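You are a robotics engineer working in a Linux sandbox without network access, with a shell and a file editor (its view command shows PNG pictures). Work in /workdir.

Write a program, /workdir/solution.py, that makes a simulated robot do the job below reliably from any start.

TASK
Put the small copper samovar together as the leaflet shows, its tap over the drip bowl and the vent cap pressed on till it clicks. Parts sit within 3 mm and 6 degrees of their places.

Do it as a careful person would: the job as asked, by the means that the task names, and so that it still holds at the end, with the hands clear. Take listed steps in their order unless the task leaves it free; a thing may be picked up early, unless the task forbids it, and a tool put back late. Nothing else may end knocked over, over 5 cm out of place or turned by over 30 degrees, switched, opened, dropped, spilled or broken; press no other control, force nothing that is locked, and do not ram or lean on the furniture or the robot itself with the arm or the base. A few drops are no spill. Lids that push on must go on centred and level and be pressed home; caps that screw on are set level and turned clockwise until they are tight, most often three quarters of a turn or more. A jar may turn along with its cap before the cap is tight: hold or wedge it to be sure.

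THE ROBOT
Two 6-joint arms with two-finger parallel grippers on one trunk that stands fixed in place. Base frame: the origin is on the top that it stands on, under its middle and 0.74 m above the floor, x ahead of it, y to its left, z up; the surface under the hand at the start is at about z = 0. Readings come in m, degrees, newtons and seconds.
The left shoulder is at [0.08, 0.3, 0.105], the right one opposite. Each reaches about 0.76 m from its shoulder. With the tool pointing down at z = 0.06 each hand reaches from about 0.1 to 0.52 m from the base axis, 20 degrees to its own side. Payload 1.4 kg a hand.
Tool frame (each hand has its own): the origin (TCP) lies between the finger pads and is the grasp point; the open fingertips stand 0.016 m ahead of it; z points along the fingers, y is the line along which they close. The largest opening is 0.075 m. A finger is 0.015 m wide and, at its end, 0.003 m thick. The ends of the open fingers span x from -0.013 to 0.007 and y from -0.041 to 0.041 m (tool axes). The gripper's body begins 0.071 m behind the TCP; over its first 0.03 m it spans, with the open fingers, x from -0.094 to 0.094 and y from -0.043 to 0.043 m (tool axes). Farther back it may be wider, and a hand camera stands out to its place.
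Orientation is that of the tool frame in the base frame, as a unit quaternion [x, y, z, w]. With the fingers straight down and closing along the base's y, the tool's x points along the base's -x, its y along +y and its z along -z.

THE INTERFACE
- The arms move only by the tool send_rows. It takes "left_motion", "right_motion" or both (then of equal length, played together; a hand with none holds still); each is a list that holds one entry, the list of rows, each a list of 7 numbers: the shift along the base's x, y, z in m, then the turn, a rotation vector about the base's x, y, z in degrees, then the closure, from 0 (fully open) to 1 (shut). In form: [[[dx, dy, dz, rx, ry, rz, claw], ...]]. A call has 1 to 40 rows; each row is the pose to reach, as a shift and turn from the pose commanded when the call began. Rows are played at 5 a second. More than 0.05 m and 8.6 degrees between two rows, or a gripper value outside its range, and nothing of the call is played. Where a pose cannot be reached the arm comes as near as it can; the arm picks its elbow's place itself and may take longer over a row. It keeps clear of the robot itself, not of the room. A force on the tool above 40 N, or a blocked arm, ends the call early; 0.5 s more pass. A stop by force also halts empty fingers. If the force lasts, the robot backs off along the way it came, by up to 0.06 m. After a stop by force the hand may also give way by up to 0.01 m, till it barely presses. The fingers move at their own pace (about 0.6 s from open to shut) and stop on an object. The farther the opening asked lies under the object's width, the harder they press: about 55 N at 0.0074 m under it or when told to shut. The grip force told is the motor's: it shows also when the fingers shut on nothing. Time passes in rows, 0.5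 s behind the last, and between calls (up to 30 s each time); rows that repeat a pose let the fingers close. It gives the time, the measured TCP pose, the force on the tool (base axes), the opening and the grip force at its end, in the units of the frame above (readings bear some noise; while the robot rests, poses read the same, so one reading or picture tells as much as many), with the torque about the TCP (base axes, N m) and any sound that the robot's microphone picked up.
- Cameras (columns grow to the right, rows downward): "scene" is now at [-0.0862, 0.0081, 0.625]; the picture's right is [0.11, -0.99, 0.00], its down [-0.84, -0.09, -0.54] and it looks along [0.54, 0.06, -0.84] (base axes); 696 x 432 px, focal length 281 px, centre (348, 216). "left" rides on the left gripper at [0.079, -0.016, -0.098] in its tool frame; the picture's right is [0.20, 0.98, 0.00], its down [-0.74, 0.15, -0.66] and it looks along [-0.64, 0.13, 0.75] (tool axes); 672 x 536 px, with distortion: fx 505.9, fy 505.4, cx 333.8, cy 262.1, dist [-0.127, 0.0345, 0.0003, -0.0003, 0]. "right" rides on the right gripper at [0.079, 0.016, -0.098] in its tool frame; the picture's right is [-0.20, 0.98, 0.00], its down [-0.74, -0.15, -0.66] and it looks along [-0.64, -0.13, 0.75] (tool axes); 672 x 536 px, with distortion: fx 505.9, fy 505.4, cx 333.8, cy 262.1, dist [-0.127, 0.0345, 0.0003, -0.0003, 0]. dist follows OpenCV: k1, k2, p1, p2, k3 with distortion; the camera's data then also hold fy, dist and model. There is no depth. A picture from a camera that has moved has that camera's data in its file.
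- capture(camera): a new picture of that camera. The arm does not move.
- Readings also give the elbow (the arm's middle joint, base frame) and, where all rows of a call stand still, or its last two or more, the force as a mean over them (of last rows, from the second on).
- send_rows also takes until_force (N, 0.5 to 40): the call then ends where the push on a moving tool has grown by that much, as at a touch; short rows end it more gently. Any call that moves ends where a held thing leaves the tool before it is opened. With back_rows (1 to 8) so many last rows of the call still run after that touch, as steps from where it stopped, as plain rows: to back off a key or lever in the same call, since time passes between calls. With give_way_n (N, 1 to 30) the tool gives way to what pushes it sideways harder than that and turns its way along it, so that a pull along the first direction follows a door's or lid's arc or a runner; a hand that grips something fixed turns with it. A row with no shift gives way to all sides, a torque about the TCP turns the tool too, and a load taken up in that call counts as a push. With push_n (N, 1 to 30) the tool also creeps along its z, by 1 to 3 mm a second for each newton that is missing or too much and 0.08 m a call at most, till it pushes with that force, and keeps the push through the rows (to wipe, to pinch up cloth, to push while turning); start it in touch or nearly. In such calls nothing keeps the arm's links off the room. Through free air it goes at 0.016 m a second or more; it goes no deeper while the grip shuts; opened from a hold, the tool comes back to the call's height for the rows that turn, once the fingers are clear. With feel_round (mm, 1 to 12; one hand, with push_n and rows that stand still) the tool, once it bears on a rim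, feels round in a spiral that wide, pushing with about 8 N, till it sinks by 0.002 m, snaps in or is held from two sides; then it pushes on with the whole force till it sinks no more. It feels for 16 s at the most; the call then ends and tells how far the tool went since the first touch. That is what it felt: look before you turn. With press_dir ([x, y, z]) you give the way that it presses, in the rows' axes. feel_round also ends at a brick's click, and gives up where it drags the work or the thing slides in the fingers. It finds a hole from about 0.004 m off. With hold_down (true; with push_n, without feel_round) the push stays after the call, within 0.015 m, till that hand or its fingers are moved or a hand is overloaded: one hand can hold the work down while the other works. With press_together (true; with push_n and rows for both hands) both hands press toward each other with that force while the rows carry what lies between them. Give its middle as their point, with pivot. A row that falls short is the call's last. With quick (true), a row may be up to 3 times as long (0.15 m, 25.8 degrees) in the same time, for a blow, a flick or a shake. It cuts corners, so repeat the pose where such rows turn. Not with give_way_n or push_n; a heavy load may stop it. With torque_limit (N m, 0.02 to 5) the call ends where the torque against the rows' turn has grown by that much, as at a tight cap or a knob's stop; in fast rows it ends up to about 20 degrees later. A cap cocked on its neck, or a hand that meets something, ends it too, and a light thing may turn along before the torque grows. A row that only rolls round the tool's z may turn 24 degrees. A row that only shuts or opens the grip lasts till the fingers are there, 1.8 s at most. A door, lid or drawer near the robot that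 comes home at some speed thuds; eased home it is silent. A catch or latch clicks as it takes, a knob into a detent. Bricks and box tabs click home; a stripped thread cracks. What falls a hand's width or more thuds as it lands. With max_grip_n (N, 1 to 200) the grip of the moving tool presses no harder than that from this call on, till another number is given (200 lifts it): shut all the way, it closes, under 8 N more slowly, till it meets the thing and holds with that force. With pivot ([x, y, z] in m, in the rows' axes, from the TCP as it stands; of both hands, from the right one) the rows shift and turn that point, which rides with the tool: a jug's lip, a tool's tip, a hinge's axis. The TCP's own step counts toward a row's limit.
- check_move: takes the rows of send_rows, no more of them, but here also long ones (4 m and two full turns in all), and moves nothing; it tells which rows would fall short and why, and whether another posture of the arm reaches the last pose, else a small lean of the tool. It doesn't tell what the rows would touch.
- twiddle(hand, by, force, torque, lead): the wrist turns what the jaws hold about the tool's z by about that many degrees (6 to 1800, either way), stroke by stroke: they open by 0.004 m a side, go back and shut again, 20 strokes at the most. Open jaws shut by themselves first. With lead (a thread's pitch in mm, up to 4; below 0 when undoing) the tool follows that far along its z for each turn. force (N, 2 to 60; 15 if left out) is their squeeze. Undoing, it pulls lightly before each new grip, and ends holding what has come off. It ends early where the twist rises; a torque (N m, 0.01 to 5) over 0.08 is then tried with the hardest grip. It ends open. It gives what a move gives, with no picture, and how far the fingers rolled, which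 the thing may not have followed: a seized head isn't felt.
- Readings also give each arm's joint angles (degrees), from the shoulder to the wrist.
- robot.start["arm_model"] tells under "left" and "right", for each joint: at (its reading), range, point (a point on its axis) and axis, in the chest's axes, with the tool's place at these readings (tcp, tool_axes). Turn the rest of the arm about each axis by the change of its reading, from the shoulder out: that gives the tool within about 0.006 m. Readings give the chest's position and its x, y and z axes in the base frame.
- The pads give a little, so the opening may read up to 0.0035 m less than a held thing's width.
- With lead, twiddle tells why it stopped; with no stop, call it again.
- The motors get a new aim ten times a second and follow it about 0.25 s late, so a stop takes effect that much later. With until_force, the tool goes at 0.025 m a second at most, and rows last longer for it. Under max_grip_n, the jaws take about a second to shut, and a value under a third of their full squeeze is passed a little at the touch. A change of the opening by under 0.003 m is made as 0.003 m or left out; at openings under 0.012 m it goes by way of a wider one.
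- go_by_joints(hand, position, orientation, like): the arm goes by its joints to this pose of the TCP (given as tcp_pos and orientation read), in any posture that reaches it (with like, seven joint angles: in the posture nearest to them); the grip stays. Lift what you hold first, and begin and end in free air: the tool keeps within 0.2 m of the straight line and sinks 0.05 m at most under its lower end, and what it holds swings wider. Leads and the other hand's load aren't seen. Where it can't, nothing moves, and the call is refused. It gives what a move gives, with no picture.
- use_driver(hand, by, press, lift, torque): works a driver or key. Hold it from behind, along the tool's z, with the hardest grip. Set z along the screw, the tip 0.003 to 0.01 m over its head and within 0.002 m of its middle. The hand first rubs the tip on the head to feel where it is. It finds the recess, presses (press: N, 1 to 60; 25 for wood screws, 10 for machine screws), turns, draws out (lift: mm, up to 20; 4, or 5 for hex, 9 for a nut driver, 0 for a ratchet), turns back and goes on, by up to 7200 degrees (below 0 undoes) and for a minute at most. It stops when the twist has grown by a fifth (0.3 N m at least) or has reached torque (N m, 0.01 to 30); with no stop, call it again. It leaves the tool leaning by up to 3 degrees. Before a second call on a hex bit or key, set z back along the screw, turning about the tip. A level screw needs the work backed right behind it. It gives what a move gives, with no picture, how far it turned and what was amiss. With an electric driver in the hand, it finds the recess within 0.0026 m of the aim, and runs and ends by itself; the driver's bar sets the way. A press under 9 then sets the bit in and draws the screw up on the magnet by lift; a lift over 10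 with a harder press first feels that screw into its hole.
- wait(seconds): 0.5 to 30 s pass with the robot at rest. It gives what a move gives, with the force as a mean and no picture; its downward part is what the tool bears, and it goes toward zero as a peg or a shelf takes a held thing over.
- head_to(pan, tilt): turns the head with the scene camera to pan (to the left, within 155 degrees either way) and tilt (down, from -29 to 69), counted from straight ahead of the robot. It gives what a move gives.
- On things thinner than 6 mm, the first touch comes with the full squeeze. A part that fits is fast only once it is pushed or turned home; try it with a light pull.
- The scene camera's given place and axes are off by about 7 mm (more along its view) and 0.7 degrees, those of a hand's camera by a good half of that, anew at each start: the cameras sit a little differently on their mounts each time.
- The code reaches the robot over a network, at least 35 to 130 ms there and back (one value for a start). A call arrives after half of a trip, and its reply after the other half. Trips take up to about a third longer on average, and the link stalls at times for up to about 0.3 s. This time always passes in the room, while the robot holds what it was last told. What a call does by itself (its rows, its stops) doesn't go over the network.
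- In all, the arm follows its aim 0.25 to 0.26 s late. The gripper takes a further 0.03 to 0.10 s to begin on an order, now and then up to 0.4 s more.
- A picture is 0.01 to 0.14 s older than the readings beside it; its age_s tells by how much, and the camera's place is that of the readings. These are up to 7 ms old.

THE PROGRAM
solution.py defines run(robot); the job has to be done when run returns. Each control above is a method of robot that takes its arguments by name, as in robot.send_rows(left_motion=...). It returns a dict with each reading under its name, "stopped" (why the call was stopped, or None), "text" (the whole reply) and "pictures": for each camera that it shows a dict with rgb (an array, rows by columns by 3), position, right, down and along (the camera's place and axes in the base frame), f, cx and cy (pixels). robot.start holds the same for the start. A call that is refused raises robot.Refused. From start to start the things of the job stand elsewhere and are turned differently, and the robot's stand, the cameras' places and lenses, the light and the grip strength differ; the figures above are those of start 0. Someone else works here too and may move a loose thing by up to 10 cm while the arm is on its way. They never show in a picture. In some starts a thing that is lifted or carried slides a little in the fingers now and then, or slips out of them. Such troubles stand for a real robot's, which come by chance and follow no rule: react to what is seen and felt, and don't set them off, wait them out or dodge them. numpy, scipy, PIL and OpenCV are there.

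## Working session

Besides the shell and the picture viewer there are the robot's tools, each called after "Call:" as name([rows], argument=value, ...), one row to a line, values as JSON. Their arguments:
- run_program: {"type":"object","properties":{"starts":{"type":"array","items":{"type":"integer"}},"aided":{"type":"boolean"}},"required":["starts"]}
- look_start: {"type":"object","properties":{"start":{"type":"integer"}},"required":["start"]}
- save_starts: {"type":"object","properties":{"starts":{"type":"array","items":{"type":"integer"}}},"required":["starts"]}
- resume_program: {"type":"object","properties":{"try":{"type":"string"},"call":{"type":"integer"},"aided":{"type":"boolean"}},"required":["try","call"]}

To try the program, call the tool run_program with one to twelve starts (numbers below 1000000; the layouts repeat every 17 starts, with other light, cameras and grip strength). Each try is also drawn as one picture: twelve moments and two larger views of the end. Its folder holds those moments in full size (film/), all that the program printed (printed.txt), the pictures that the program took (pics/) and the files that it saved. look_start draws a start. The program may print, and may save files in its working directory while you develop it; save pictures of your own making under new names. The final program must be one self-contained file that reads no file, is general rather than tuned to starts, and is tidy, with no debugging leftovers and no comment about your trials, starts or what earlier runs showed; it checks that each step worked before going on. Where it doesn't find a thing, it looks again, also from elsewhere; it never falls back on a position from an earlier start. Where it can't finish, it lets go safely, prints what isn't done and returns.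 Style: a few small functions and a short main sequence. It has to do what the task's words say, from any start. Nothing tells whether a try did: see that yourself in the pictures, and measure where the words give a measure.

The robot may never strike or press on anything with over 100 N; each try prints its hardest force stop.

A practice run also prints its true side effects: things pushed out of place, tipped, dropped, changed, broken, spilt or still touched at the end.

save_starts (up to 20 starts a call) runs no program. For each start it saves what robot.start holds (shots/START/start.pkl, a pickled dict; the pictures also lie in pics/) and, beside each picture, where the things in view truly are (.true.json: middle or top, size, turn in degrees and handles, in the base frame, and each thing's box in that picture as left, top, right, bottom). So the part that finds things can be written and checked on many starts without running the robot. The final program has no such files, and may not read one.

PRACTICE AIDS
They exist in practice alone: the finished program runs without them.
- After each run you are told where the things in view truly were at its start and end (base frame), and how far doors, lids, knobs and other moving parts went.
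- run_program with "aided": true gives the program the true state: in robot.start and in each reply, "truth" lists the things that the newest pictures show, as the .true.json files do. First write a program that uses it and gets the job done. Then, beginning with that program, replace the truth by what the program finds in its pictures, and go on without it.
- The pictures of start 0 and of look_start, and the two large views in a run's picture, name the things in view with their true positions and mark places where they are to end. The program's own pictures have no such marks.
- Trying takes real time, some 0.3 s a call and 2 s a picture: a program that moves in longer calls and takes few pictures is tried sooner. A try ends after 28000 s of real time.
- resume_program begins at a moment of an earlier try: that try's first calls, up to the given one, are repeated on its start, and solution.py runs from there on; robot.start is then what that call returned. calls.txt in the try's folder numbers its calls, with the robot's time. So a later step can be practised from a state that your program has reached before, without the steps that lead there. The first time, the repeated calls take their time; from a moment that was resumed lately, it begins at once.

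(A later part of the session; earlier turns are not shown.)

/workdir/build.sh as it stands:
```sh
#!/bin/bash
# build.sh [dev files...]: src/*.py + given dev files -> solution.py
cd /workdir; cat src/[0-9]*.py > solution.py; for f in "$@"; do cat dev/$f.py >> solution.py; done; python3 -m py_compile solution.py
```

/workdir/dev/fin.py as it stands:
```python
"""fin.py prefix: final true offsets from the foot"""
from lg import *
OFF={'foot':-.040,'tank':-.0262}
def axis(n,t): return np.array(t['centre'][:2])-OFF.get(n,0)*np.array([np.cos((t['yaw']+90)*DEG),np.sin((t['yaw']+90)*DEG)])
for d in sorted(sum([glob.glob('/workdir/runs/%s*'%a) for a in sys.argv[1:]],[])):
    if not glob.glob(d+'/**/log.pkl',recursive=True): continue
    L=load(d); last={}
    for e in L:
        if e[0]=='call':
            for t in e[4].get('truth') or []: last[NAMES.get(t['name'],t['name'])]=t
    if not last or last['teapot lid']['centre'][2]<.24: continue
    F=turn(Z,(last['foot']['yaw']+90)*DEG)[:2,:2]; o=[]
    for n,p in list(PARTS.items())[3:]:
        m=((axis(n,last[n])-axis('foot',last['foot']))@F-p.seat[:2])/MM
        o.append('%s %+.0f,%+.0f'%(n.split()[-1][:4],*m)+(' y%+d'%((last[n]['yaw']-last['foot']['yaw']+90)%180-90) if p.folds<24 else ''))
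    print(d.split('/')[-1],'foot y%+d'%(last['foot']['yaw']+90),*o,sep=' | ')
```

Call:
run_program(starts=[1024,1026,1027,1028,1029,1030,1031,1032,1033,1034,1035,1036], aided=true)

```text
start 1024: the program ran to its end; ended at 897 s after 435 calls; force stops 0; side effects: none; picture: runs/041_start1024/film.png
truly, at the start (base frame, m): iron grate middle [0.317, 0.134, 0.018], turned 70.0 degrees; brass drip bowl middle [0.146, 0.153, 0.013], turned 130.0 degrees; copper samovar tank middle [0.401, 0.285, 0.07], turned -92.0 degrees; brass tap key middle [0.57, -0.192, 0.022], turned 177.0 degrees; copper samovar lid middle [0.46, -0.13, 0.02], turned -90.0 degrees; brass crown middle [0.433, -0.257, 0.024], turned -16.0 degrees; small white teapot middle [0.272, -0.222, 0.034], turned -1.0 degrees; steel tea infuser middle [0.458, 0.139, 0.026], turned 107.0 degrees; small teapot lid middle [0.374, -0.341, 0.013], turned 94.0 degrees; brass vent cap middle [0.178, -0.166, 0.009], turned -125.0 degrees; samovar foot middle [0.36, 0.01, 0.028], turned -90.0 degrees; green tray middle [0.38, 0.01, 0.01], turned -90.0 degrees; samovar leaflet middle [0.706, -0.003, 0.193], turned -91.0 degrees
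truly, at the end (base frame, m): brass drip bowl middle [0.291, 0.009, 0.024], turned 100.0 degrees; copper samovar tank middle [0.374, 0.01, 0.104], turned -90.0 degrees; brass tap key middle [0.316, 0.009, 0.094], turned -90.0 degrees; copper samovar lid middle [0.4, 0.01, 0.138], turned -90.0 degrees; brass crown middle [0.4, 0.01, 0.166], turned 12.0 degrees; small white teapot middle [0.401, 0.009, 0.204], turned -90.0 degrees; steel tea infuser middle [0.4, 0.01, 0.222], turned 120.0 degrees; small teapot lid middle [0.4, 0.009, 0.248], turned 124.0 degrees; brass vent cap middle [0.443, 0.009, 0.143], turned -141.0 degrees
53 FLIPPED
63 Trying again: stopped in row 5 (left hand): the held thing left the tool; the commanded pose is now the measur
300 Trying again: stopped in row 5 (right hand): the held thing left the tool; the commanded pose is now the measu
343 Trying again: stopped in row 5 (left hand): the held thing left the tool; the commanded pose is now the measur
435 The samovar is put together.
435 calls 435 cpu 243 clock 896.6

start 1026: the program ran to its end; ended at 719 s after 381 calls; force stops 0; side effects: none; picture: runs/041_start1026/film.png
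truly, at the start (base frame, m): iron grate middle [0.264, 0.246, 0.018], turned 110.0 degrees; brass drip bowl middle [0.376, 0.358, 0.013], turned -64.0 degrees; copper samovar tank middle [0.429, 0.2, 0.07], turned -90.0 degrees; brass tap key middle [0.102, 0.005, 0.022], turned -64.0 degrees; copper samovar lid middle [0.46, -0.13, 0.02], turned -90.0 degrees; brass crown middle [0.449, -0.372, 0.018], turned -142.0 degrees; small white teapot middle [0.345, -0.205, 0.034], turned -90.0 degrees; steel tea infuser middle [0.154, -0.098, 0.02], turned -151.0 degrees; small teapot lid middle [0.143, -0.203, 0.013], turned 165.0 degrees; brass vent cap middle [0.317, -0.308, 0.009], turned 112.0 degrees; samovar foot middle [0.36, 0.01, 0.028], turned -90.0 degrees; green tray middle [0.38, 0.01, 0.01], turned -90.0 degrees; samovar leaflet middle [0.686, 0.016, 0.193], turned -89.0 degrees
truly, at the end (base frame, m): brass drip bowl middle [0.292, 0.01, 0.024], turned -153.0 degrees; copper samovar tank middle [0.373, 0.011, 0.104], turned -90.0 degrees; brass tap key middle [0.316, 0.01, 0.094], turned -90.0 degrees; copper samovar lid middle [0.401, 0.01, 0.138], turned -90.0 degrees; brass crown middle [0.4, 0.01, 0.166], turned -83.0 degrees; small white teapot middle [0.399, 0.009, 0.204], turned -90.0 degrees; steel tea infuser middle [0.399, 0.01, 0.222], turned -121.0 degrees; small teapot lid middle [0.4, 0.01, 0.248], turned -165.0 degrees; brass vent cap middle [0.444, 0.01, 0.143], turned 39.0 degrees
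381 The samovar is put together.
381 calls 381 cpu 204 clock 718.8

start 1027: the program ran to its end; ended at 741 s after 383 calls; force stops 0; side effects: none; picture: runs/041_start1027/film.png
truly, at the start (base frame, m): iron grate middle [0.296, 0.222, 0.018], turned -84.0 degrees; brass drip bowl middle [0.39, 0.363, 0.013], turned 59.0 degrees; copper samovar tank middle [0.453, 0.186, 0.07], turned 168.0 degrees; brass tap key middle [0.562, -0.228, 0.022], turned 29.0 degrees; copper samovar lid middle [0.46, -0.13, 0.02], turned -90.0 degrees; brass crown middle [0.527, -0.331, 0.018], turned -171.0 degrees; small white teapot middle [0.157, -0.188, 0.028], turned 7.0 degrees; steel tea infuser middle [0.196, 0.048, 0.02], turned -101.0 degrees; small teapot lid middle [0.325, -0.23, 0.019], turned 37.0 degrees; brass vent cap middle [0.383, -0.365, 0.009], turned -86.0 degrees; samovar foot middle [0.36, 0.01, 0.028], turned -90.0 degrees; green tray middle [0.38, 0.01, 0.01], turned -90.0 degrees; samovar leaflet middle [0.7, 0.009, 0.193], turned -88.0 degrees
truly, at the end (base frame, m): brass drip bowl middle [0.292, 0.011, 0.024], turned -7.0 degrees; copper samovar tank middle [0.373, 0.01, 0.104], turned -90.0 degrees; brass tap key middle [0.316, 0.01, 0.094], turned 90.0 degrees; copper samovar lid middle [0.399, 0.01, 0.138], turned -90.0 degrees; brass crown middle [0.4, 0.01, 0.166], turned -126.0 degrees; small white teapot middle [0.4, 0.01, 0.204], turned -90.0 degrees; steel tea infuser middle [0.399, 0.01, 0.222], turned -90.0 degrees; small teapot lid middle [0.399, 0.01, 0.248], turned 52.0 degrees; brass vent cap middle [0.442, 0.01, 0.143], turned 18.0 degrees
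383 The samovar is put together.
383 calls 383 cpu 208 clock 741.0

start 1028: the program ran to its end; ended at 802 s after 398 calls; force stops 0; side effects: none; picture: runs/041_start1028/film.png
truly, at the start (base frame, m): iron grate middle [0.143, -0.022, 0.012], turned 117.0 degrees; brass drip bowl middle [0.28, 0.365, 0.013], turned 57.0 degrees; copper samovar tank middle [0.459, 0.202, 0.07], turned -7.0 degrees; brass tap key middle [0.045, -0.078, 0.022], turned 0.0 degrees; copper samovar lid middle [0.46, -0.13, 0.02], turned -90.0 degrees; brass crown middle [0.45, -0.247, 0.024], turned 149.0 degrees; small white teapot middle [0.345, -0.205, 0.034], turned -90.0 degrees; steel tea infuser middle [0.297, 0.183, 0.026], turned -90.0 degrees; small teapot lid middle [0.562, -0.184, 0.016], turned -180.0 degrees; brass vent cap middle [0.194, -0.22, 0.009], turned -15.0 degrees; samovar foot middle [0.36, 0.01, 0.028], turned -90.0 degrees; green tray middle [0.38, 0.01, 0.01], turned -90.0 degrees; samovar leaflet middle [0.698, -0.015, 0.193], turned -90.0 degrees
truly, at the end (base frame, m): brass drip bowl middle [0.292, 0.01, 0.024], turned -18.0 degrees; copper samovar tank middle [0.373, 0.01, 0.104], turned -89.0 degrees; brass tap key middle [0.316, 0.01, 0.094], turned -90.0 degrees; copper samovar lid middle [0.4, 0.01, 0.138], turned -90.0 degrees; brass crown middle [0.4, 0.009, 0.166], turned 180.0 degrees; small white teapot middle [0.4, 0.01, 0.204], turned -90.0 degrees; steel tea infuser middle [0.4, 0.01, 0.222], turned -120.0 degrees; small teapot lid middle [0.4, 0.01, 0.248], turned -135.0 degrees; brass vent cap middle [0.443, 0.01, 0.143], turned -44.0 degrees
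70 FLIPPED
198 Trying again: stopped in row 12 (right hand): the held thing left the tool; the commanded pose is now the meas
398 The samovar is put together.
398 calls 398 cpu 232 clock 802.3

start 1029: the program ran to its end; ended at 745 s after 381 calls; force stops 0; side effects: none; picture: runs/041_start1029/film.png
truly, at the start (base frame, m): iron grate middle [0.292, 0.153, 0.018], turned -77.0 degrees; brass drip bowl middle [0.229, 0.356, 0.013], turned 31.0 degrees; copper samovar tank middle [0.462, 0.27, 0.07], turned -63.0 degrees; brass tap key middle [0.517, -0.023, 0.028], turned -168.0 degrees; copper samovar lid middle [0.46, -0.13, 0.02], turned -90.0 degrees; brass crown middle [0.325, -0.371, 0.018], turned -21.0 degrees; small white teapot middle [0.345, -0.205, 0.034], turned -90.0 degrees; steel tea infuser middle [0.168, 0.099, 0.02], turned 39.0 degrees; small teapot lid middle [0.144, -0.191, 0.013], turned 22.0 degrees; brass vent cap middle [0.502, -0.228, 0.015], turned -92.0 degrees; samovar foot middle [0.36, 0.01, 0.028], turned -90.0 degrees; green tray middle [0.38, 0.01, 0.01], turned -90.0 degrees; samovar leaflet middle [0.696, -0.002, 0.193], turned -93.0 degrees
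truly, at the end (base frame, m): brass drip bowl middle [0.291, 0.01, 0.024], turned -59.0 degrees; copper samovar tank middle [0.374, 0.011, 0.104], turned -90.0 degrees; brass tap key middle [0.316, 0.01, 0.094], turned -90.0 degrees; copper samovar lid middle [0.401, 0.01, 0.138], turned -90.0 degrees; brass crown middle [0.4, 0.01, 0.166], turned 39.0 degrees; small white teapot middle [0.4, 0.009, 0.204], turned -90.0 degrees; steel tea infuser middle [0.401, 0.01, 0.222], turned 10.0 degrees; small teapot lid middle [0.401, 0.01, 0.248], turned 67.0 degrees; brass vent cap middle [0.444, 0.01, 0.143], turned -107.0 degrees
381 The samovar is put together.
381 calls 381 cpu 246 clock 744.9

start 1030: the program ran to its end; ended at 897 s after 411 calls; force stops 0; side effects: none; picture: runs/041_start1030/film.png
truly, at the start (base frame, m): iron grate middle [0.139, 0.195, 0.012], turned 1.0 degrees; brass drip bowl middle [0.214, 0.311, 0.019], turned 57.0 degrees; copper samovar tank middle [0.391, 0.267, 0.07], turned -99.0 degrees; brass tap key middle [0.511, -0.016, 0.022], turned -127.0 degrees; copper samovar lid middle [0.41, -0.08, 0.02], turned -90.0 degrees; brass crown middle [0.461, -0.211, 0.024], turned 149.0 degrees; small white teapot middle [0.295, -0.155, 0.034], turned -90.0 degrees; steel tea infuser middle [0.084, 0.095, 0.02], turned -118.0 degrees; small teapot lid middle [0.296, -0.267, 0.016], turned -59.0 degrees; brass vent cap middle [0.45, 0.131, 0.015], turned 125.0 degrees; samovar foot middle [0.31, 0.06, 0.028], turned -90.0 degrees; green tray middle [0.33, 0.06, 0.01], turned -90.0 degrees; samovar leaflet middle [0.646, 0.061, 0.193], turned -87.0 degrees
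truly, at the end (base frame, m): brass drip bowl middle [0.241, 0.06, 0.024], turned -40.0 degrees; copper samovar tank middle [0.323, 0.06, 0.104], turned -89.0 degrees; brass tap key middle [0.266, 0.059, 0.094], turned -90.0 degrees; copper samovar lid middle [0.35, 0.059, 0.138], turned -90.0 degrees; brass crown middle [0.349, 0.06, 0.166], turned 180.0 degrees; small white teapot middle [0.349, 0.06, 0.204], turned -90.0 degrees; steel tea infuser middle [0.349, 0.06, 0.222], turned -164.0 degrees; small teapot lid middle [0.349, 0.06, 0.248], turned 17.0 degrees; brass vent cap middle [0.393, 0.059, 0.143], turned 171.0 degrees
49 FLIPPED
411 The samovar is put together.
411 calls 411 cpu 310 clock 897.1

start 1031: the program ran to its end; ended at 937 s after 437 calls; force stops 0; side effects: none; picture: runs/041_start1031/film.png
truly, at the start (base frame, m): iron grate middle [0.3, 0.11, 0.018], turned -94.0 degrees; brass drip bowl middle [0.285, 0.187, 0.019], turned 138.0 degrees; copper samovar tank middle [0.455, 0.19, 0.07], turned -88.0 degrees; brass tap key middle [0.555, -0.137, 0.022], turned 19.0 degrees; copper samovar lid middle [0.46, -0.13, 0.02], turned -90.0 degrees; brass crown middle [0.353, -0.365, 0.018], turned -66.0 degrees; small white teapot middle [0.345, -0.205, 0.034], turned -90.0 degrees; steel tea infuser middle [0.151, 0.157, 0.02], turned 138.0 degrees; small teapot lid middle [0.117, -0.069, 0.013], turned -176.0 degrees; brass vent cap middle [0.494, 0.002, 0.015], turned -140.0 degrees; samovar foot middle [0.36, 0.01, 0.028], turned -90.0 degrees; green tray middle [0.38, 0.01, 0.01], turned -90.0 degrees; samovar leaflet middle [0.692, -0.006, 0.193], turned -92.0 degrees
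truly, at the end (base frame, m): brass drip bowl middle [0.291, 0.01, 0.024], turned 108.0 degrees; copper samovar tank middle [0.373, 0.01, 0.104], turned -89.0 degrees; brass tap key middle [0.315, 0.009, 0.094], turned 92.0 degrees; copper samovar lid middle [0.4, 0.01, 0.138], turned -90.0 degrees; brass crown middle [0.4, 0.009, 0.166], turned -2.0 degrees; small white teapot middle [0.399, 0.008, 0.204], turned -90.0 degrees; steel tea infuser middle [0.4, 0.01, 0.222], turned 108.0 degrees; small teapot lid middle [0.4, 0.01, 0.248], turned -129.0 degrees; brass vent cap middle [0.443, 0.01, 0.143], turned 173.0 degrees
48 FLIPPED
156 Trying again: stopped in row 5 (right hand): the held thing left the tool; the commanded pose is now the measu
437 The samovar is put together.
437 calls 437 cpu 342 clock 937.2

start 1032: the program ran to its end; ended at 828 s after 412 calls; force stops 0; side effects: none; picture: runs/041_start1032/film.png
truly, at the start (base frame, m): iron grate middle [0.191, 0.02, 0.012], turned 142.0 degrees; brass drip bowl middle [0.26, 0.293, 0.019], turned 180.0 degrees; copper samovar tank middle [0.429, 0.3, 0.07], turned -90.0 degrees; brass tap key middle [0.158, 0.162, 0.022], turned 18.0 degrees; copper samovar lid middle [0.46, -0.03, 0.02], turned -90.0 degrees; brass crown middle [0.47, -0.15, 0.024], turned -90.0 degrees; small white teapot middle [0.345, -0.105, 0.034], turned -90.0 degrees; steel tea infuser middle [0.152, 0.286, 0.02], turned 109.0 degrees; small teapot lid middle [0.431, -0.271, 0.013], turned 111.0 degrees; brass vent cap middle [0.194, 0.21, 0.009], turned 133.0 degrees; samovar foot middle [0.36, 0.11, 0.028], turned -90.0 degrees; green tray middle [0.38, 0.11, 0.01], turned -90.0 degrees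; samovar leaflet middle [0.693, 0.134, 0.193], turned -93.0 degrees
truly, at the end (base frame, m): brass drip bowl middle [0.291, 0.11, 0.024], turned 135.0 degrees; copper samovar tank middle [0.374, 0.111, 0.104], turned -90.0 degrees; brass tap key middle [0.316, 0.111, 0.094], turned 90.0 degrees; copper samovar lid middle [0.4, 0.11, 0.138], turned -91.0 degrees; brass crown middle [0.399, 0.11, 0.166], turned -90.0 degrees; small white teapot middle [0.4, 0.11, 0.204], turned -90.0 degrees; steel tea infuser middle [0.399, 0.11, 0.222], turned 133.0 degrees; small teapot lid middle [0.4, 0.109, 0.248], turned 170.0 degrees
412 The samovar is put together.
412 calls 412 cpu 254 clock 828.5

start 1033: the program ran to its end; ended at 758 s after 396 calls; force stops 0; side effects: none; picture: runs/041_start1033/film.png
truly, at the start (base frame, m): iron grate middle [0.159, 0.168, 0.012], turned 13.0 degrees; brass drip bowl middle [0.274, 0.279, 0.019], turned 100.0 degrees; copper samovar tank middle [0.429, 0.3, 0.07], turned -90.0 degrees; brass tap key middle [0.401, -0.128, 0.028], turned 58.0 degrees; copper samovar lid middle [0.46, -0.03, 0.02], turned -90.0 degrees; brass crown middle [0.46, -0.271, 0.018], turned -145.0 degrees; small white teapot middle [0.165, -0.174, 0.028], turned -34.0 degrees; steel tea infuser middle [0.149, 0.251, 0.02], turned 142.0 degrees; small teapot lid middle [0.169, 0.028, 0.013], turned 44.0 degrees; brass vent cap middle [0.307, -0.108, 0.015], turned 65.0 degrees; samovar foot middle [0.36, 0.11, 0.028], turned -90.0 degrees; green tray middle [0.38, 0.11, 0.01], turned -90.0 degrees; samovar leaflet middle [0.688, 0.115, 0.193], turned -90.0 degrees
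truly, at the end (base frame, m): brass drip bowl middle [0.291, 0.111, 0.024], turned 55.0 degrees; copper samovar tank middle [0.374, 0.109, 0.104], turned -89.0 degrees; brass tap key middle [0.317, 0.109, 0.094], turned 90.0 degrees; copper samovar lid middle [0.401, 0.109, 0.138], turned -90.0 degrees; brass crown middle [0.4, 0.11, 0.166], turned -100.0 degrees; small white teapot middle [0.401, 0.11, 0.204], turned -91.0 degrees; steel tea infuser middle [0.401, 0.111, 0.222], turned 66.0 degrees; small teapot lid middle [0.401, 0.11, 0.248], turned 73.0 degrees
396 The samovar is put together.
396 calls 396 cpu 212 clock 758.0

start 1034: the program ran to its end; ended at 944 s after 441 calls; force stops 0; side effects: none; picture: runs/041_start1034/film.png
truly, at the start (base frame, m): iron grate middle [0.148, 0.013, 0.012], turned 93.0 degrees; brass drip bowl middle [0.267, 0.358, 0.019], turned -149.0 degrees; copper samovar tank middle [0.431, 0.416, 0.07], turned 167.0 degrees; brass tap key middle [0.202, -0.002, 0.022], turned -98.0 degrees; copper samovar lid middle [0.46, -0.03, 0.02], turned -90.0 degrees; brass crown middle [0.47, -0.15, 0.024], turned -90.0 degrees; small white teapot middle [0.345, -0.105, 0.034], turned -90.0 degrees; steel tea infuser middle [0.185, 0.146, 0.02], turned 26.0 degrees; small teapot lid middle [0.45, -0.271, 0.013], turned -152.0 degrees; brass vent cap middle [0.374, 0.2, 0.015], turned 173.0 degrees; samovar foot middle [0.36, 0.11, 0.028], turned -90.0 degrees; green tray middle [0.38, 0.11, 0.01], turned -90.0 degrees; samovar leaflet middle [0.699, 0.114, 0.193], turned -88.0 degrees
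truly, at the end (base frame, m): brass drip bowl middle [0.291, 0.11, 0.024], turned 135.0 degrees; copper samovar tank middle [0.373, 0.11, 0.104], turned -90.0 degrees; brass tap key middle [0.316, 0.11, 0.094], turned -89.0 degrees; copper samovar lid middle [0.4, 0.11, 0.138], turned -90.0 degrees; brass crown middle [0.399, 0.111, 0.166], turned -59.0 degrees; small white teapot middle [0.399, 0.11, 0.204], turned -91.0 degrees; steel tea infuser middle [0.4, 0.109, 0.222], turned 88.0 degrees; small teapot lid middle [0.4, 0.109, 0.248], turned -107.0 degrees; brass vent cap middle [0.443, 0.111, 0.143], turned 146.0 degrees
51 FLIPPED
140 Trying again: the tank or its place has shifted.
231 Trying again: stopped in row 4 (right hand): the held thing left the tool; the commanded pose is now the measu
441 The samovar is put together.
441 calls 441 cpu 318 clock 944.1

start 1035: the program ran to its end; ended at 1150 s after 539 calls; force stops 0; side effects: none; picture: runs/041_start1035/film.png
truly, at the start (base frame, m): iron grate middle [0.161, 0.168, 0.012], turned -102.0 degrees; brass drip bowl middle [0.334, 0.339, 0.019], turned -10.0 degrees; copper samovar tank middle [0.475, 0.362, 0.07], turned 95.0 degrees; brass tap key middle [0.151, 0.246, 0.022], turned 142.0 degrees; copper samovar lid middle [0.387, -0.035, 0.02], turned 88.0 degrees; brass crown middle [0.337, -0.285, 0.018], turned 146.0 degrees; small white teapot middle [0.16, 0.002, 0.028], turned 107.0 degrees; steel tea infuser middle [0.476, 0.234, 0.026], turned -178.0 degrees; small teapot lid middle [0.437, -0.265, 0.013], turned -166.0 degrees; brass vent cap middle [0.365, -0.181, 0.015], turned 41.0 degrees; samovar foot middle [0.36, 0.11, 0.028], turned -90.0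 degrees; green tray middle [0.38, 0.11, 0.01], turned -90.0 degrees; samovar leaflet middle [0.692, 0.101, 0.193], turned -91.0 degrees
truly, at the end (base frame, m): brass drip bowl middle [0.291, 0.11, 0.024], turned -54.0 degrees; copper samovar tank middle [0.373, 0.111, 0.104], turned -90.0 degrees; brass tap key middle [0.316, 0.111, 0.094], turned 90.0 degrees; copper samovar lid middle [0.4, 0.11, 0.138], turned -90.0 degrees; brass crown middle [0.4, 0.111, 0.166], turned -169.0 degrees; small white teapot middle [0.4, 0.11, 0.204], turned -90.0 degrees; steel tea infuser middle [0.4, 0.111, 0.222], turned -164.0 degrees; small teapot lid middle [0.4, 0.111, 0.248], turned -106.0 degrees
162 Trying again: the tank does not sit on its place.
302 Trying again: the vent cap is not where it was.
539 The samovar is put together.
539 calls 539 cpu 384 clock 1149.7

start 1036: the program ran to its end; ended at 965 s after 447 calls; force stops 0; side effects: none; picture: runs/041_start1036/film.png
truly, at the start (base frame, m): iron grate middle [0.164, 0.068, 0.012], turned 0.0 degrees; brass drip bowl middle [0.231, 0.471, 0.013], turned 179.0 degrees; copper samovar tank middle [0.429, 0.3, 0.07], turned -90.0 degrees; brass tap key middle [0.501, 0.104, 0.028], turned 68.0 degrees; copper samovar lid middle [0.46, -0.03, 0.02], turned -90.0 degrees; brass crown middle [0.526, -0.235, 0.018], turned 88.0 degrees; small white teapot middle [0.154, -0.046, 0.028], turned -106.0 degrees; steel tea infuser middle [0.3, 0.219, 0.026], turned -169.0 degrees; small teapot lid middle [0.339, -0.266, 0.013], turned 136.0 degrees; brass vent cap middle [0.571, -0.073, 0.008], turned 84.0 degrees; samovar foot middle [0.36, 0.11, 0.028], turned -90.0 degrees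; green tray middle [0.38, 0.11, 0.01], turned -90.0 degrees; samovar leaflet middle [0.698, 0.115, 0.193], turned -91.0 degrees
truly, at the end (base frame, m): brass drip bowl middle [0.291, 0.11, 0.024], turned 103.0 degrees; copper samovar tank middle [0.374, 0.111, 0.104], turned -90.0 degrees; brass tap key middle [0.317, 0.111, 0.094], turned 91.0 degrees; copper samovar lid middle [0.402, 0.111, 0.138], turned -90.0 degrees; brass crown middle [0.4, 0.111, 0.166], turned 120.0 degrees; small white teapot middle [0.4, 0.11, 0.204], turned -89.0 degrees; steel tea infuser middle [0.401, 0.11, 0.222], turned 162.0 degrees; small teapot lid middle [0.401, 0.111, 0.248], turned 151.0 degrees; brass vent cap middle [0.445, 0.111, 0.143], turned 103.0 degrees
219 Trying again: the lid met something on the way in.
447 The samovar is put together.
447 calls 447 cpu 329 clock 964.7
```

```bash
cd /workdir && ./build.sh && cp solution.py /tmp/good_041.py && cd dev && export OMP_NUM_THREADS=1 && python3 rep.py 041 | cut -c1-330 && python3 fin.py 041 && python3 pr.py 041
```

```text
041_start1024 L4 calls 435 regrips {'grate': 2, 'teapot': 2, 'infuser': 2} 250:snap(vent cap) 
     53:FLIPPED 63:STOP stopped in row 5 (left hand): the held t 63:Trying again: stopped in row 5 (left hand): the held thing l 300:STOP stopped in row 5 (right hand): the held  300:Trying again: stopped in row 5 (right hand): the held thing  343:STOP stopped in row 5 (left hand): the held t 343:Trying again: stopped in row 5 (
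041_start1026 L6 calls 381 regrips {} 237:snap(vent cap) 
     244:[crown moved 81 during crown] 381:The samovar is put together.
041_start1027 L7 calls 383 regrips {'teapot': 2} 231:snap(vent cap) 
     274:[teapot moved 3 during teapot] 383:The samovar is put together.
041_start1028 L8 calls 398 regrips {'lid': 2} 273:snap(vent cap) 
     70:FLIPPED 198:STOP stopped in row 12 (right hand): the held 198:Trying again: stopped in row 12 (right hand): the held thing 398:The samovar is put together.
041_start1029 L9 calls 381 regrips {'tap key': 2} 261:snap(vent cap) 
     381:The samovar is put together.
041_start1030 L10 calls 411 regrips {'vent cap': 2, 'tank': 2} 278:snap(vent cap) 
     49:FLIPPED 411:The samovar is put together.
041_start1031 L11 calls 437 regrips {'vent cap': 2, 'tank': 3} 300:snap(vent cap) 
     48:FLIPPED 156:STOP stopped in row 5 (right hand): the held  156:Trying again: stopped in row 5 (right hand): the held thing  208:[tap key moved 3 during tap key] 437:The samovar is put together.
041_start1032 L12 calls 412 regrips {'infuser': 2, 'teapot lid': 2} 237:snap(vent cap) 
     253:[crown moved 3 during crown] 412:The samovar is put together.
041_start1033 L13 calls 396 regrips {'infuser': 2} 240:snap(vent cap) 
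     396:The samovar is put together.
041_start1034 L14 calls 441 regrips {'vent cap': 2, 'tank': 2, 'lid': 2} 305:snap(vent cap) 
     51:FLIPPED 140:tank or its place has shifted. 231:STOP stopped in row 4 (right hand): the held  231:Trying again: stopped in row 4 (right hand): the held thing  318:[crown moved 4 during crown] 441:The samovar is put together.
041_start1035 L15 calls 539 regrips {'tank': 3, 'tap key': 2, 'lid': 2, 'teapot': 2, 'teapot lid': 2} 356:snap(vent cap) 
     162:tank does not sit on its place. 301:[vent cap moved 90 during vent cap] 302:vent cap is not where it was. 539:The samovar is put together.
041_start1036 L16 calls 447 regrips {'tap key': 2, 'vent cap': 2} 316:snap(vent cap) 
     219:lid met something on the way in. 447:The samovar is put together.
041_start1024 | foot y+0 | tank +0,+0 y+0 | key +0,-1 y+0 | lid +0,+0 y+0 | cap +0,-1 | crow +0,+0 | teap +1,-1 y+0 | infu +0,+0 | lid +0,-1
041_start1026 | foot y+0 | tank -1,+1 y+0 | key +0,+0 y+0 | lid +1,+0 y+0 | cap +1,+0 | crow +0,+0 | teap -1,-1 y+0 | infu -1,+0 | lid +0,+0
041_start1027 | foot y+0 | tank -1,+0 y+0 | key +0,+0 y+0 | lid -1,+0 y+0 | cap -1,+0 | crow +0,+0 | teap +0,+0 y+0 | infu -1,+0 | lid -1,+0
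041_start1028 | foot y+0 | tank -1,+0 y+1 | key +0,+0 y+0 | lid +0,+0 y+0 | cap +0,+0 | crow +0,-1 | teap +0,+0 y+0 | infu +0,+0 | lid +0,+0
041_start1029 | foot y+0 | tank +0,+1 y+0 | key +0,+0 y+0 | lid +1,+0 y+0 | cap +1,+0 | crow +0,+0 | teap +0,-1 y+0 | infu +1,+0 | lid +1,+0
041_start1030 | foot y+0 | tank -1,+0 y+1 | key +0,-1 y+0 | lid +0,-1 y+0 | cap +0,-1 | crow -1,+0 | teap -1,+0 y+0 | infu -1,+0 | lid -1,+0
041_start1031 | foot y+0 | tank -1,+0 y+1 | key -1,-1 y+2 | lid +0,+0 y+0 | cap +0,+0 | crow +0,-1 | teap -1,-2 y+0 | infu +0,+0 | lid +0,+0
041_start1032 | foot y+0 | tank +0,+1 y+0 | key +0,+1 y+0 | lid +0,+0 y-1 | cap +0,-1 | crow -1,+0 | teap +0,+0 y+0 | infu -1,+0 | lid +0,-1
041_start1033 | foot y+0 | tank +0,-1 y+1 | key +1,-1 y+0 | lid +1,-1 y+0 | cap +1,-1 | crow +0,+0 | teap +1,+0 y-1 | infu +1,+1 | lid +1,+0
041_start1034 | foot y+0 | tank -1,+0 y+0 | key +0,+0 y+1 | lid +0,+0 y+0 | cap +0,+1 | crow -1,+1 | teap -1,+0 y-1 | infu +0,-1 | lid +0,-1
041_start1035 | foot y+0 | tank -1,+1 y+0 | key +0,+1 y+0 | lid +0,+0 y+0 | cap +0,+0 | crow +0,+1 | teap +0,+0 y+0 | infu +0,+1 | lid +0,+1
041_start1036 | foot y+0 | tank +0,+1 y+0 | key +1,+1 y+1 | lid +2,+1 y+0 | cap +2,+1 | crow +0,+1 | teap +0,+0 y+1 | infu +1,+0 | lid +1,+1
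041_start1024 252 pitch 29 head -30 -2.7/5 -1.9/6 -1.4/8 -0.8/8 0.1/10 1.0/6 2.1/9 SNAP 3.7/12
041_start1026 239 pitch 29 head -13 -2.4/6 -2.3/5 -2.3/5 -2.4/5 -2.1/6 -1.8/8 -1.0/7 -0.4/10 0.5/7 1.5/13 2.2/10 SNAP 3.7/13
041_start1027 233 pitch 28 head -24 -3.6/3 -2.5/4 -1.6/6 -0.8/-4 -0.1/8 0.4/11 1.5/8 SNAP 2.9/7
041_start1028 275 pitch 28 head -19 -4.2/5 -4.0/4 -2.5/4 -2.0/6 -1.4/-2 -0.7/9 0.2/3 1.1/6 2.4/9 SNAP 3.6/12
041_start1029 263 pitch 28 head -19 -1.4/8 -0.5/10 0.1/3 0.6/7 1.6/14 2.7/9 SNAP 4.0/14
041_start1030 280 pitch 25 head -9 -3.8/-1 -2.6/7 -1.7/9 -1.8/9 -0.9/11 -0.6/12 -0.2/9 0.7/13 SNAP 2.2/13
041_start1031 302 pitch 28 head -26 -3.7/5 -3.5/4 -3.6/5 -3.3/5 -2.7/6 -1.9/6 -1.1/2 0.0/6 0.9/8 1.8/14 2.8/12 SNAP 4.3/16
041_start1032 239 pitch 23 head -10 -0.5/7 -0.1/7 0.7/7 1.5/6 SNAP 2.7/8
041_start1033 242 pitch 24 head -10 -1.8/4 -1.3/5 -1.0/7 -0.3/4 0.2/5 0.7/12 1.5/8 SNAP 2.9/15
041_start1034 307 pitch 26 head -6 -2.5/5 -3.1/-2 -1.8/8 -1.2/9 -0.8/4 0.2/10 1.0/11 SNAP 2.7/13
041_start1035 358 pitch 24 head -10 -2.6/3 -1.6/6 -0.7/8 -0.3/-0 0.3/11 0.8/5 SNAP 2.2/7
041_start1036 318 pitch 30 head -5 -4.8/2 -3.8/3 -3.6/4 -2.7/5 -2.4/6 -2.0/7 -1.4/3 -0.6/10 0.6/13 SNAP 2.6/16
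```

```bash
cd /workdir/dev && export OMP_NUM_THREADS=1; python3 lg.py 041_start1036 all 200 240 | grep -E "play|see . (lid|tank)|>|print" | cut -c1-175; echo; python3 lg.py 040_start1023 all 212 248 | grep -E "play|see . (lid|tank)|>|print" | cut -c1-175
```

```text
200  play r tool [457.5 -43.4 38.3] lag [-1.8 -1.3 -0.5] [-0.4 0.4 0.0] F [0.7 -1.1 2.2] open 64.8 
201  play r tool [459.2 -41.7 34.1] lag [-1.9 -2.3 0.8] [-0.3 0.3 0.1] F [-1.2 -1.9 2.2] open 64.8 
202  play r tool [458.7 -40.6 32.0] lag [-2.5 -2.3 0.0] [-0.4 0.4 0.3] F [-5.8 -4.8 0.9] open 64.8 
203  play r tool [459.0 -40.3 32.1] lag [-2.8 -2.0 -0.7] [-0.4 0.4 0.3] F [-5.5 -4.1 0.5] open 64.8 
204  play r tool [459.2 -40.3 32.1] lag [-2.6 -2.0 -0.7] [-0.4 0.4 0.2] F [-4.7 -2.9 0.9] open 50.8 
204 >take right
205  play r tool [460.8 -40.1 81.8] lag [-1.0 -1.7 -4.7] [-0.3 0.3 0.1] F [1.3 0.3 -4.9] open 50.8 load [466.1 -35.2 55.9] tilt 0.4
206  see r lid HELD ok 0.71/0.71 inn [0.7 0.4 -0.3] [0 0 0]  e-t [5.6 -5.6 1.7] tilt 0/0 yaw -1/0
206 >put lid
207  play l tool [122.4 656.8 243.3] lag [-1.1 -2.4 -0.2] [-3.1 1.3 -0.4] F [0.9 -0.6 0.3] open 49.7 
208  play r tool [399.2 97.2 213.3] lag [-0.4 -3.1 -0.9] [-0.3 0.1 0.5] F [-2.7 -3.6 -1.5] open 50.8 load [404.7 102.4 187.1] tilt 0.3
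208 >line_up lid
209  see r lid HELD ok 0.19/0.74 inn [-0.7 -0.9 -4.4] [-3 3 -0] MOVED e-t [5.8 -4.5 -1.5] tilt 4/4 yaw -0/1
209  see r tank  ok 0.61/0.62 inn [0.0 -1.4 -1.2] [-0 0 -0]  e-t [6.0 -3.8 -0.4] tilt 0/0 yaw -1/0
210  play r tool [397.1 96.8 203.6] lag [-2.0 -5.4 -8.5] [-1.8 1.5 0.6] F [7.0 7.7 3.1] open 50.8 load [402.5 101.8 173.3] tilt 2.1
211  see r lid HELD ok 0.75/0.75 inn [0.0 -0.0 -0.0] [-0 -0 0]  e-t [4.0 -3.9 1.2] tilt 2/2 yaw -1/0
211  see r tank  ok 0.63/0.66 inn [-0.6 1.0 1.1] [0 0 0]  e-t [5.9 -3.7 -0.3] tilt 0/0 yaw -1/0
212  play r tool [399.6 100.4 206.1] lag [-1.4 -4.6 -7.3] [-1.5 1.2 0.4] F [5.8 8.6 3.5] open 50.8 load [405.9 106.2 176.0] tilt 0.2
213  play r tool [398.5 99.2 199.6] lag [-1.7 -4.8 -8.7] [-1.6 1.3 0.5] F [6.8 8.3 3.1] open 50.8 load [404.8 105.1 169.6] tilt 0.1
214  play r tool [398.8 100.1 195.6] lag [-1.5 -4.0 -7.7] [-1.6 1.3 0.5] F [6.8 7.4 3.5] open 50.8 load [405.1 106.0 165.6] tilt 0.1
215  play r tool [398.6 99.5 190.6] lag [-1.8 -4.3 -7.6] [-1.4 1.1 0.4] F [5.3 7.6 3.0] open 50.8 load [405.0 105.4 160.6] tilt 0.4
216  play r tool [397.8 99.7 186.1] lag [-2.7 -4.0 -7.1] [-1.4 1.1 0.4] F [6.7 7.7 3.0] open 50.8 load [404.2 105.6 156.1] tilt 0.4
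217  play r tool [398.1 99.0 181.5] lag [-3.0 -4.6 -6.8] [-1.5 1.2 0.4] F [7.2 7.4 1.8] open 50.8 load [404.4 104.9 151.4] tilt 0.2
218  play r tool [398.0 99.7 175.9] lag [-3.4 -4.2 -7.4] [-1.5 1.2 0.4] F [3.5 5.3 1.0] open 50.8 load [404.4 105.5 145.8] tilt 0.2
219  play r tool [400.0 100.5 173.8] lag [-2.0 -3.3 -4.4] [-1.2 0.9 0.3] F [0.6 0.8 0.5] open 50.8 load [406.5 106.5 143.8] tilt 0.6
219 print {'text': 'Trying again: the lid met something on the way in.'}
220  play r tool [402.8 101.9 221.0] lag [1.4 0.2 2.2] [0.1 -0.3 -0.3] F [-6.9 -8.4 -8.4] open 50.8 load [408.4 106.9 190.6] tilt 1.9
220 >put lid
221  play l tool [122.5 656.8 243.4] lag [-0.9 -2.3 -0.1] [-3.1 1.3 -0.4] F [-0.2 0.4 0.9] open 49.7 
222  play r tool [397.9 95.7 212.3] lag [-0.7 -3.5 -6.1] [-1.6 1.2 -0.3] F [5.8 8.1 4.0] open 50.8 load [403.6 100.7 181.9] tilt 2.0
222 >line_up lid
223  see r lid HELD ok 0.75/0.75 inn [-0.0 -0.0 -0.0] [-0 0 0]  e-t [5.8 -4.9 0.1] tilt 2/2 yaw -1/0
223  see r tank  ok 0.63/0.68 inn [2.9 0.8 0.0] [0 0 0] MOVED e-t [7.8 -4.1 -0.3] tilt 0/0 yaw -0/0
224  play r tool [401.3 99.7 210.4] lag [-1.3 -4.1 -6.6] [-1.8 1.1 -0.4] F [6.6 8.8 4.0] open 50.8 load [407.5 105.4 180.3] tilt 0.2
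225  see r lid HELD ok 0.76/0.76 inn [0.0 -0.0 -0.0] [-0 0 0]  e-t [6.5 -4.4 0.5] tilt 0/0 yaw -0/0
225  see r tank  ok 0.72/0.68 inn [0.3 0.4 0.1] [0 0 -0]  e-t [8.2 -4.0 -0.3] tilt 0/0 yaw -0/0
226  play r tool [402.2 100.6 205.8] lag [-1.3 -3.9 -5.8] [-1.7 0.9 -0.2] F [4.5 8.3 3.8] open 50.8 load [408.4 106.5 175.7] tilt 0.1
227  play r tool [401.7 100.4 200.8] lag [-1.7 -3.8 -5.9] [-1.7 1.0 -0.3] F [6.4 8.9 3.4] open 50.8 load [408.0 106.2 170.7] tilt 0.1
228  play r tool [402.2 99.8 195.0] lag [-1.4 -4.4 -6.7] [-1.6 1.0 -0.2] F [6.3 10.0 3.6] open 50.8 load [408.5 105.7 165.0] tilt 0.2
229  play r tool [402.3 100.5 190.4] lag [-1.3 -4.1 -6.3] [-1.6 0.9 -0.2] F [5.8 7.7 2.4] open 50.8 load [408.6 106.4 160.4] tilt 0.2
230  play r tool [401.5 100.3 182.5] lag [-2.0 -4.1 -9.2] [-1.8 1.2 -0.1] F [5.8 8.6 4.5] open 50.8 load [407.6 106.2 152.4] tilt 0.1
231  play r tool [402.0 100.3 179.3] lag [-2.0 -4.1 -7.4] [-1.8 1.1 -0.2] F [5.2 7.8 2.6] open 50.8 load [408.2 106.1 149.2] tilt 0.0
232  play r tool [401.8 100.0 174.7] lag [-2.3 -4.5 -7.0] [-1.6 1.0 -0.2] F [5.1 7.9 2.5] open 50.8 load [408.1 105.9 144.6] tilt 0.1
233  play r tool [401.9 100.3 169.7] lag [-2.4 -4.4 -7.0] [-1.7 1.1 -0.2] F [4.8 6.9 2.4] open 50.8 load [408.0 106.1 139.6] tilt 0.1
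234  play r tool [402.0 100.4 165.1] lag [-2.5 -4.4 -6.6] [-1.6 1.1 -0.1] F [4.7 8.5 2.1] open 50.8 load [408.1 106.3 135.0] tilt 0.2
235  play r tool [402.1 100.0 158.1] lag [-2.5 -4.7 -8.6] [-1.6 1.3 -0.1] F [5.9 8.9 2.2] open 50.8 load [408.2 105.9 128.0] tilt 0.2
236  play r tool [401.8 100.3 155.3] lag [-2.9 -4.6 -7.2] [-1.5 1.1 -0.1] F [4.3 7.9 2.2] open 50.8 load [407.9 106.3 125.2] tilt 0.3
237  play r tool [401.7 100.5 154.9] lag [-3.3 -4.4 -5.6] [-1.4 1.0 -0.1] F [4.2 6.6 3.7] open 50.8 load [407.9 106.4 124.8] tilt 0.3
238  play r tool [402.0 100.5 154.3] lag [-3.3 -4.3 -4.1] [-1.2 0.9 -0.2] F [3.2 5.2 4.8] open 50.8 load [408.3 106.6 124.3] tilt 0.6
238 >let_go right
239  play r tool [403.4 102.7 156.0] lag [-2.1 -2.1 -2.2] [-0.6 0.4 -0.2] F [1.3 2.0 1.4] open 61.6 
240  play r tool [375.4 72.3 202.8] lag [3.4 1.5 -0.1] [0.3 -0.4 0.1] F [4.4 3.8 1.4] open 61.6 
240 >verify right

212  play r tool [460.3 -329.5 31.8] lag [-4.0 -0.9 5.2] [0.7 0.4 1.2] F [-0.2 -1.0 2.3] open 65.0 
213  play r tool [460.8 -329.2 31.0] lag [-4.4 -1.0 3.9] [0.6 0.5 1.4] F [-2.5 -1.3 2.0] open 65.0 
214  play r tool [461.1 -328.2 31.3] lag [-4.5 -0.1 2.8] [0.6 0.5 1.4] F [-3.1 -1.0 0.6] open 65.0 
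215  play r tool [462.1 -328.7 31.8] lag [-3.4 -0.6 3.2] [0.6 0.3 1.1] F [1.9 -0.9 2.3] open 52.5 
215 >take right
216  play r tool [461.1 -327.8 80.8] lag [-4.6 0.3 -1.9] [0.7 0.6 1.1] F [-1.3 0.1 -4.1] open 52.5 load [466.5 -324.7 54.8] tilt 0.2
217  see r lid HELD ok 0.69/0.69 inn [0.9 0.5 0.4] [0 0 0]  e-t [8.2 4.8 0.2] tilt 0/0 yaw 1/0
217 >put lid
218  play r tool [400.7 -191.0 214.4] lag [0.9 -0.9 1.2] [0.2 0.2 1.2] F [5.2 0.5 2.4] open 52.5 load [406.9 -187.3 188.9] tilt 0.2
218 >line_up lid
219  see r lid HELD ok 0.76/0.75 inn [0.2 0.0 -0.0] [-0 0 0]  e-t [6.0 3.9 -0.4] tilt 0/0 yaw 2/1
219  see r tank  ok 0.73/0.74 inn [-0.7 0.0 -0.1] [-0 -0 0]  e-t [6.9 4.3 -0.4] tilt 0/0 yaw -0/-1
220  play r tool [392.7 -190.4 202.3] lag [-6.3 -1.5 -2.3] [-0.1 1.7 1.3] F [4.4 -1.2 2.2] open 52.5 load [398.5 -186.8 176.5] tilt 1.4
221  see r lid HELD ok 0.74/0.74 inn [0.1 0.0 -0.0] [0 0 -0]  e-t [5.8 5.2 -0.4] tilt 1/2 yaw 0/0
221  see r tank  ok 0.73/0.74 inn [-0.6 1.0 -0.2] [0 0 0]  e-t [6.9 4.3 -0.4] tilt 0/0 yaw -0/-1
222  play r tool [398.5 -188.9 202.1] lag [-7.4 -0.7 -0.6] [-0.2 1.7 1.2] F [-1.1 -1.5 -1.0] open 52.5 load [405.0 -185.3 176.5] tilt 0.0
223  play r tool [400.0 -190.0 194.0] lag [-7.0 -1.0 -2.8] [-0.2 1.8 1.0] F [4.9 1.0 1.9] open 52.5 load [406.4 -186.4 168.4] tilt 0.1
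224  play r tool [400.2 -189.7 189.0] lag [-6.7 -0.8 -2.8] [-0.2 1.8 1.2] F [4.9 0.7 1.5] open 52.5 load [406.5 -186.1 163.4] tilt 0.1
225  play r tool [400.2 -189.9 184.5] lag [-6.4 -1.0 -2.4] [-0.1 1.7 1.0] F [4.9 1.1 2.4] open 52.5 load [406.6 -186.3 158.9] tilt 0.1
226  play r tool [400.3 -190.5 179.6] lag [-5.9 -1.5 -2.3] [-0.2 1.6 1.0] F [4.8 0.3 3.0] open 52.5 load [406.8 -186.9 154.0] tilt 0.1
227  play r tool [399.9 -189.1 176.5] lag [-5.8 -0.6 -0.5] [-0.1 1.3 1.1] F [3.2 0.6 1.9] open 52.5 load [406.5 -185.5 150.9] tilt 0.3
228  play r tool [400.1 -189.3 172.2] lag [-5.4 -0.4 0.2] [-0.1 1.2 1.1] F [5.1 0.5 1.7] open 52.5 load [406.7 -185.7 146.7] tilt 0.5
229  play r tool [400.0 -189.9 168.1] lag [-5.1 -0.7 1.0] [-0.1 1.2 1.0] F [5.5 1.3 2.0] open 52.5 load [406.6 -186.3 142.5] tilt 0.5
229 print {'text': 'Trying again: the lid met something on the way in.'}
230  play r tool [403.8 -193.0 214.1] lag [-2.6 -2.6 0.8] [0.0 0.7 -0.2] F [-5.9 -0.1 -6.4] open 52.5 load [410.3 -189.3 188.6] tilt 0.3
230 >put lid
230 >line_up lid
231  see r lid HELD ok 0.74/0.74 inn [0.1 0.0 -0.0] [0 -0 0]  e-t [7.2 2.8 -0.4] tilt 0/0 yaw 0/0
231  see r tank  ok 0.74/0.74 inn [0.8 -1.1 -0.1] [-0 -0 -0]  e-t [6.9 4.3 -0.4] tilt 0/0 yaw -0/0
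232  play r tool [396.7 -190.1 204.0] lag [-5.7 -2.8 -1.2] [0.0 1.9 0.4] F [5.3 0.8 2.2] open 52.5 load [402.6 -186.3 178.2] tilt 1.1
233  see r lid HELD ok 0.75/0.75 inn [0.0 0.0 -0.0] [0 0 -0]  e-t [5.8 5.7 -0.7] tilt 1/1 yaw 1/0
233  see r tank  ok 0.70/0.73 inn [-0.4 1.5 0.1] [0 0 0]  e-t [6.8 4.3 -0.4] tilt 0/0 yaw -0/0
234  play r tool [399.5 -188.5 200.2] lag [-5.8 -1.5 -1.4] [0.1 1.9 1.2] F [5.9 0.1 3.6] open 52.5 load [405.9 -184.8 174.6] tilt 0.0
235  play r tool [398.9 -189.5 195.7] lag [-6.4 -1.1 -1.9] [-0.0 2.0 1.0] F [5.3 0.5 2.7] open 52.5 load [405.3 -185.8 170.1] tilt 0.1
236  play r tool [399.2 -189.5 195.9] lag [-6.7 -0.7 -1.8] [-0.0 1.8 1.0] F [5.0 1.4 1.0] open 52.5 load [405.6 -185.8 170.3] tilt 0.0
237  play r tool [399.7 -190.4 196.0] lag [-6.5 -1.1 -1.7] [0.0 1.9 0.9] F [0.0 0.2 -0.6] open 52.5 load [406.1 -186.7 170.4] tilt 0.0
238  play r tool [399.2 -190.7 190.5] lag [-7.0 -1.7 -2.2] [0.1 2.0 0.9] F [1.4 0.3 -0.7] open 52.5 load [405.5 -187.0 164.9] tilt 0.2
239  play r tool [400.3 -190.2 186.9] lag [-6.1 -1.6 -0.8] [0.0 1.9 0.9] F [4.7 0.8 1.2] open 52.5 load [406.7 -186.5 161.3] tilt 0.0
240  play r tool [400.0 -189.4 180.6] lag [-5.9 -0.9 -2.1] [0.1 1.9 1.0] F [4.3 0.7 1.3] open 52.5 load [406.4 -185.6 155.0] tilt 0.1
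241  play r tool [399.9 -189.9 176.9] lag [-5.7 -1.1 -0.9] [0.1 1.6 0.9] F [4.9 1.1 2.1] open 52.5 load [406.4 -186.1 151.3] tilt 0.2
242  play r tool [400.2 -189.8 172.3] lag [-5.2 -0.9 -0.3] [0.1 1.8 0.9] F [2.8 0.4 2.0] open 52.5 load [406.6 -186.0 146.8] tilt 0.1
243  play r tool [399.8 -189.6 166.2] lag [-5.1 -0.6 -1.5] [0.1 1.6 1.0] F [5.3 -0.3 2.4] open 52.5 load [406.3 -185.8 140.6] tilt 0.3
244  play r tool [399.7 -189.3 162.8] lag [-5.0 -0.2 -0.0] [0.0 1.4 1.0] F [6.1 1.1 1.8] open 52.5 load [406.3 -185.6 137.2] tilt 0.5
245  play r tool [400.3 -190.7 158.8] lag [-4.2 -1.1 1.0] [0.0 1.4 0.9] F [2.0 -0.2 2.0] open 52.5 load [406.9 -187.0 133.2] tilt 0.5
246  play r tool [399.9 -190.4 153.4] lag [-3.9 -1.3 0.6] [0.0 1.4 0.9] F [5.7 0.8 1.4] open 52.5 load [406.6 -186.7 127.8] tilt 0.5
247  play r tool [399.8 -190.4 150.2] lag [-3.6 -1.5 1.4] [0.2 0.9 0.9] F [5.3 0.5 3.0] open 52.5 load [406.6 -186.7 124.7] tilt 1.0
248  play r tool [399.7 -189.8 149.3] lag [-3.3 -1.2 2.4] [0.3 0.9 0.8] F [3.6 0.0 5.4] open 52.5 load [406.5 -186.0 123.8] tilt 1.1
248 >let_go right
```

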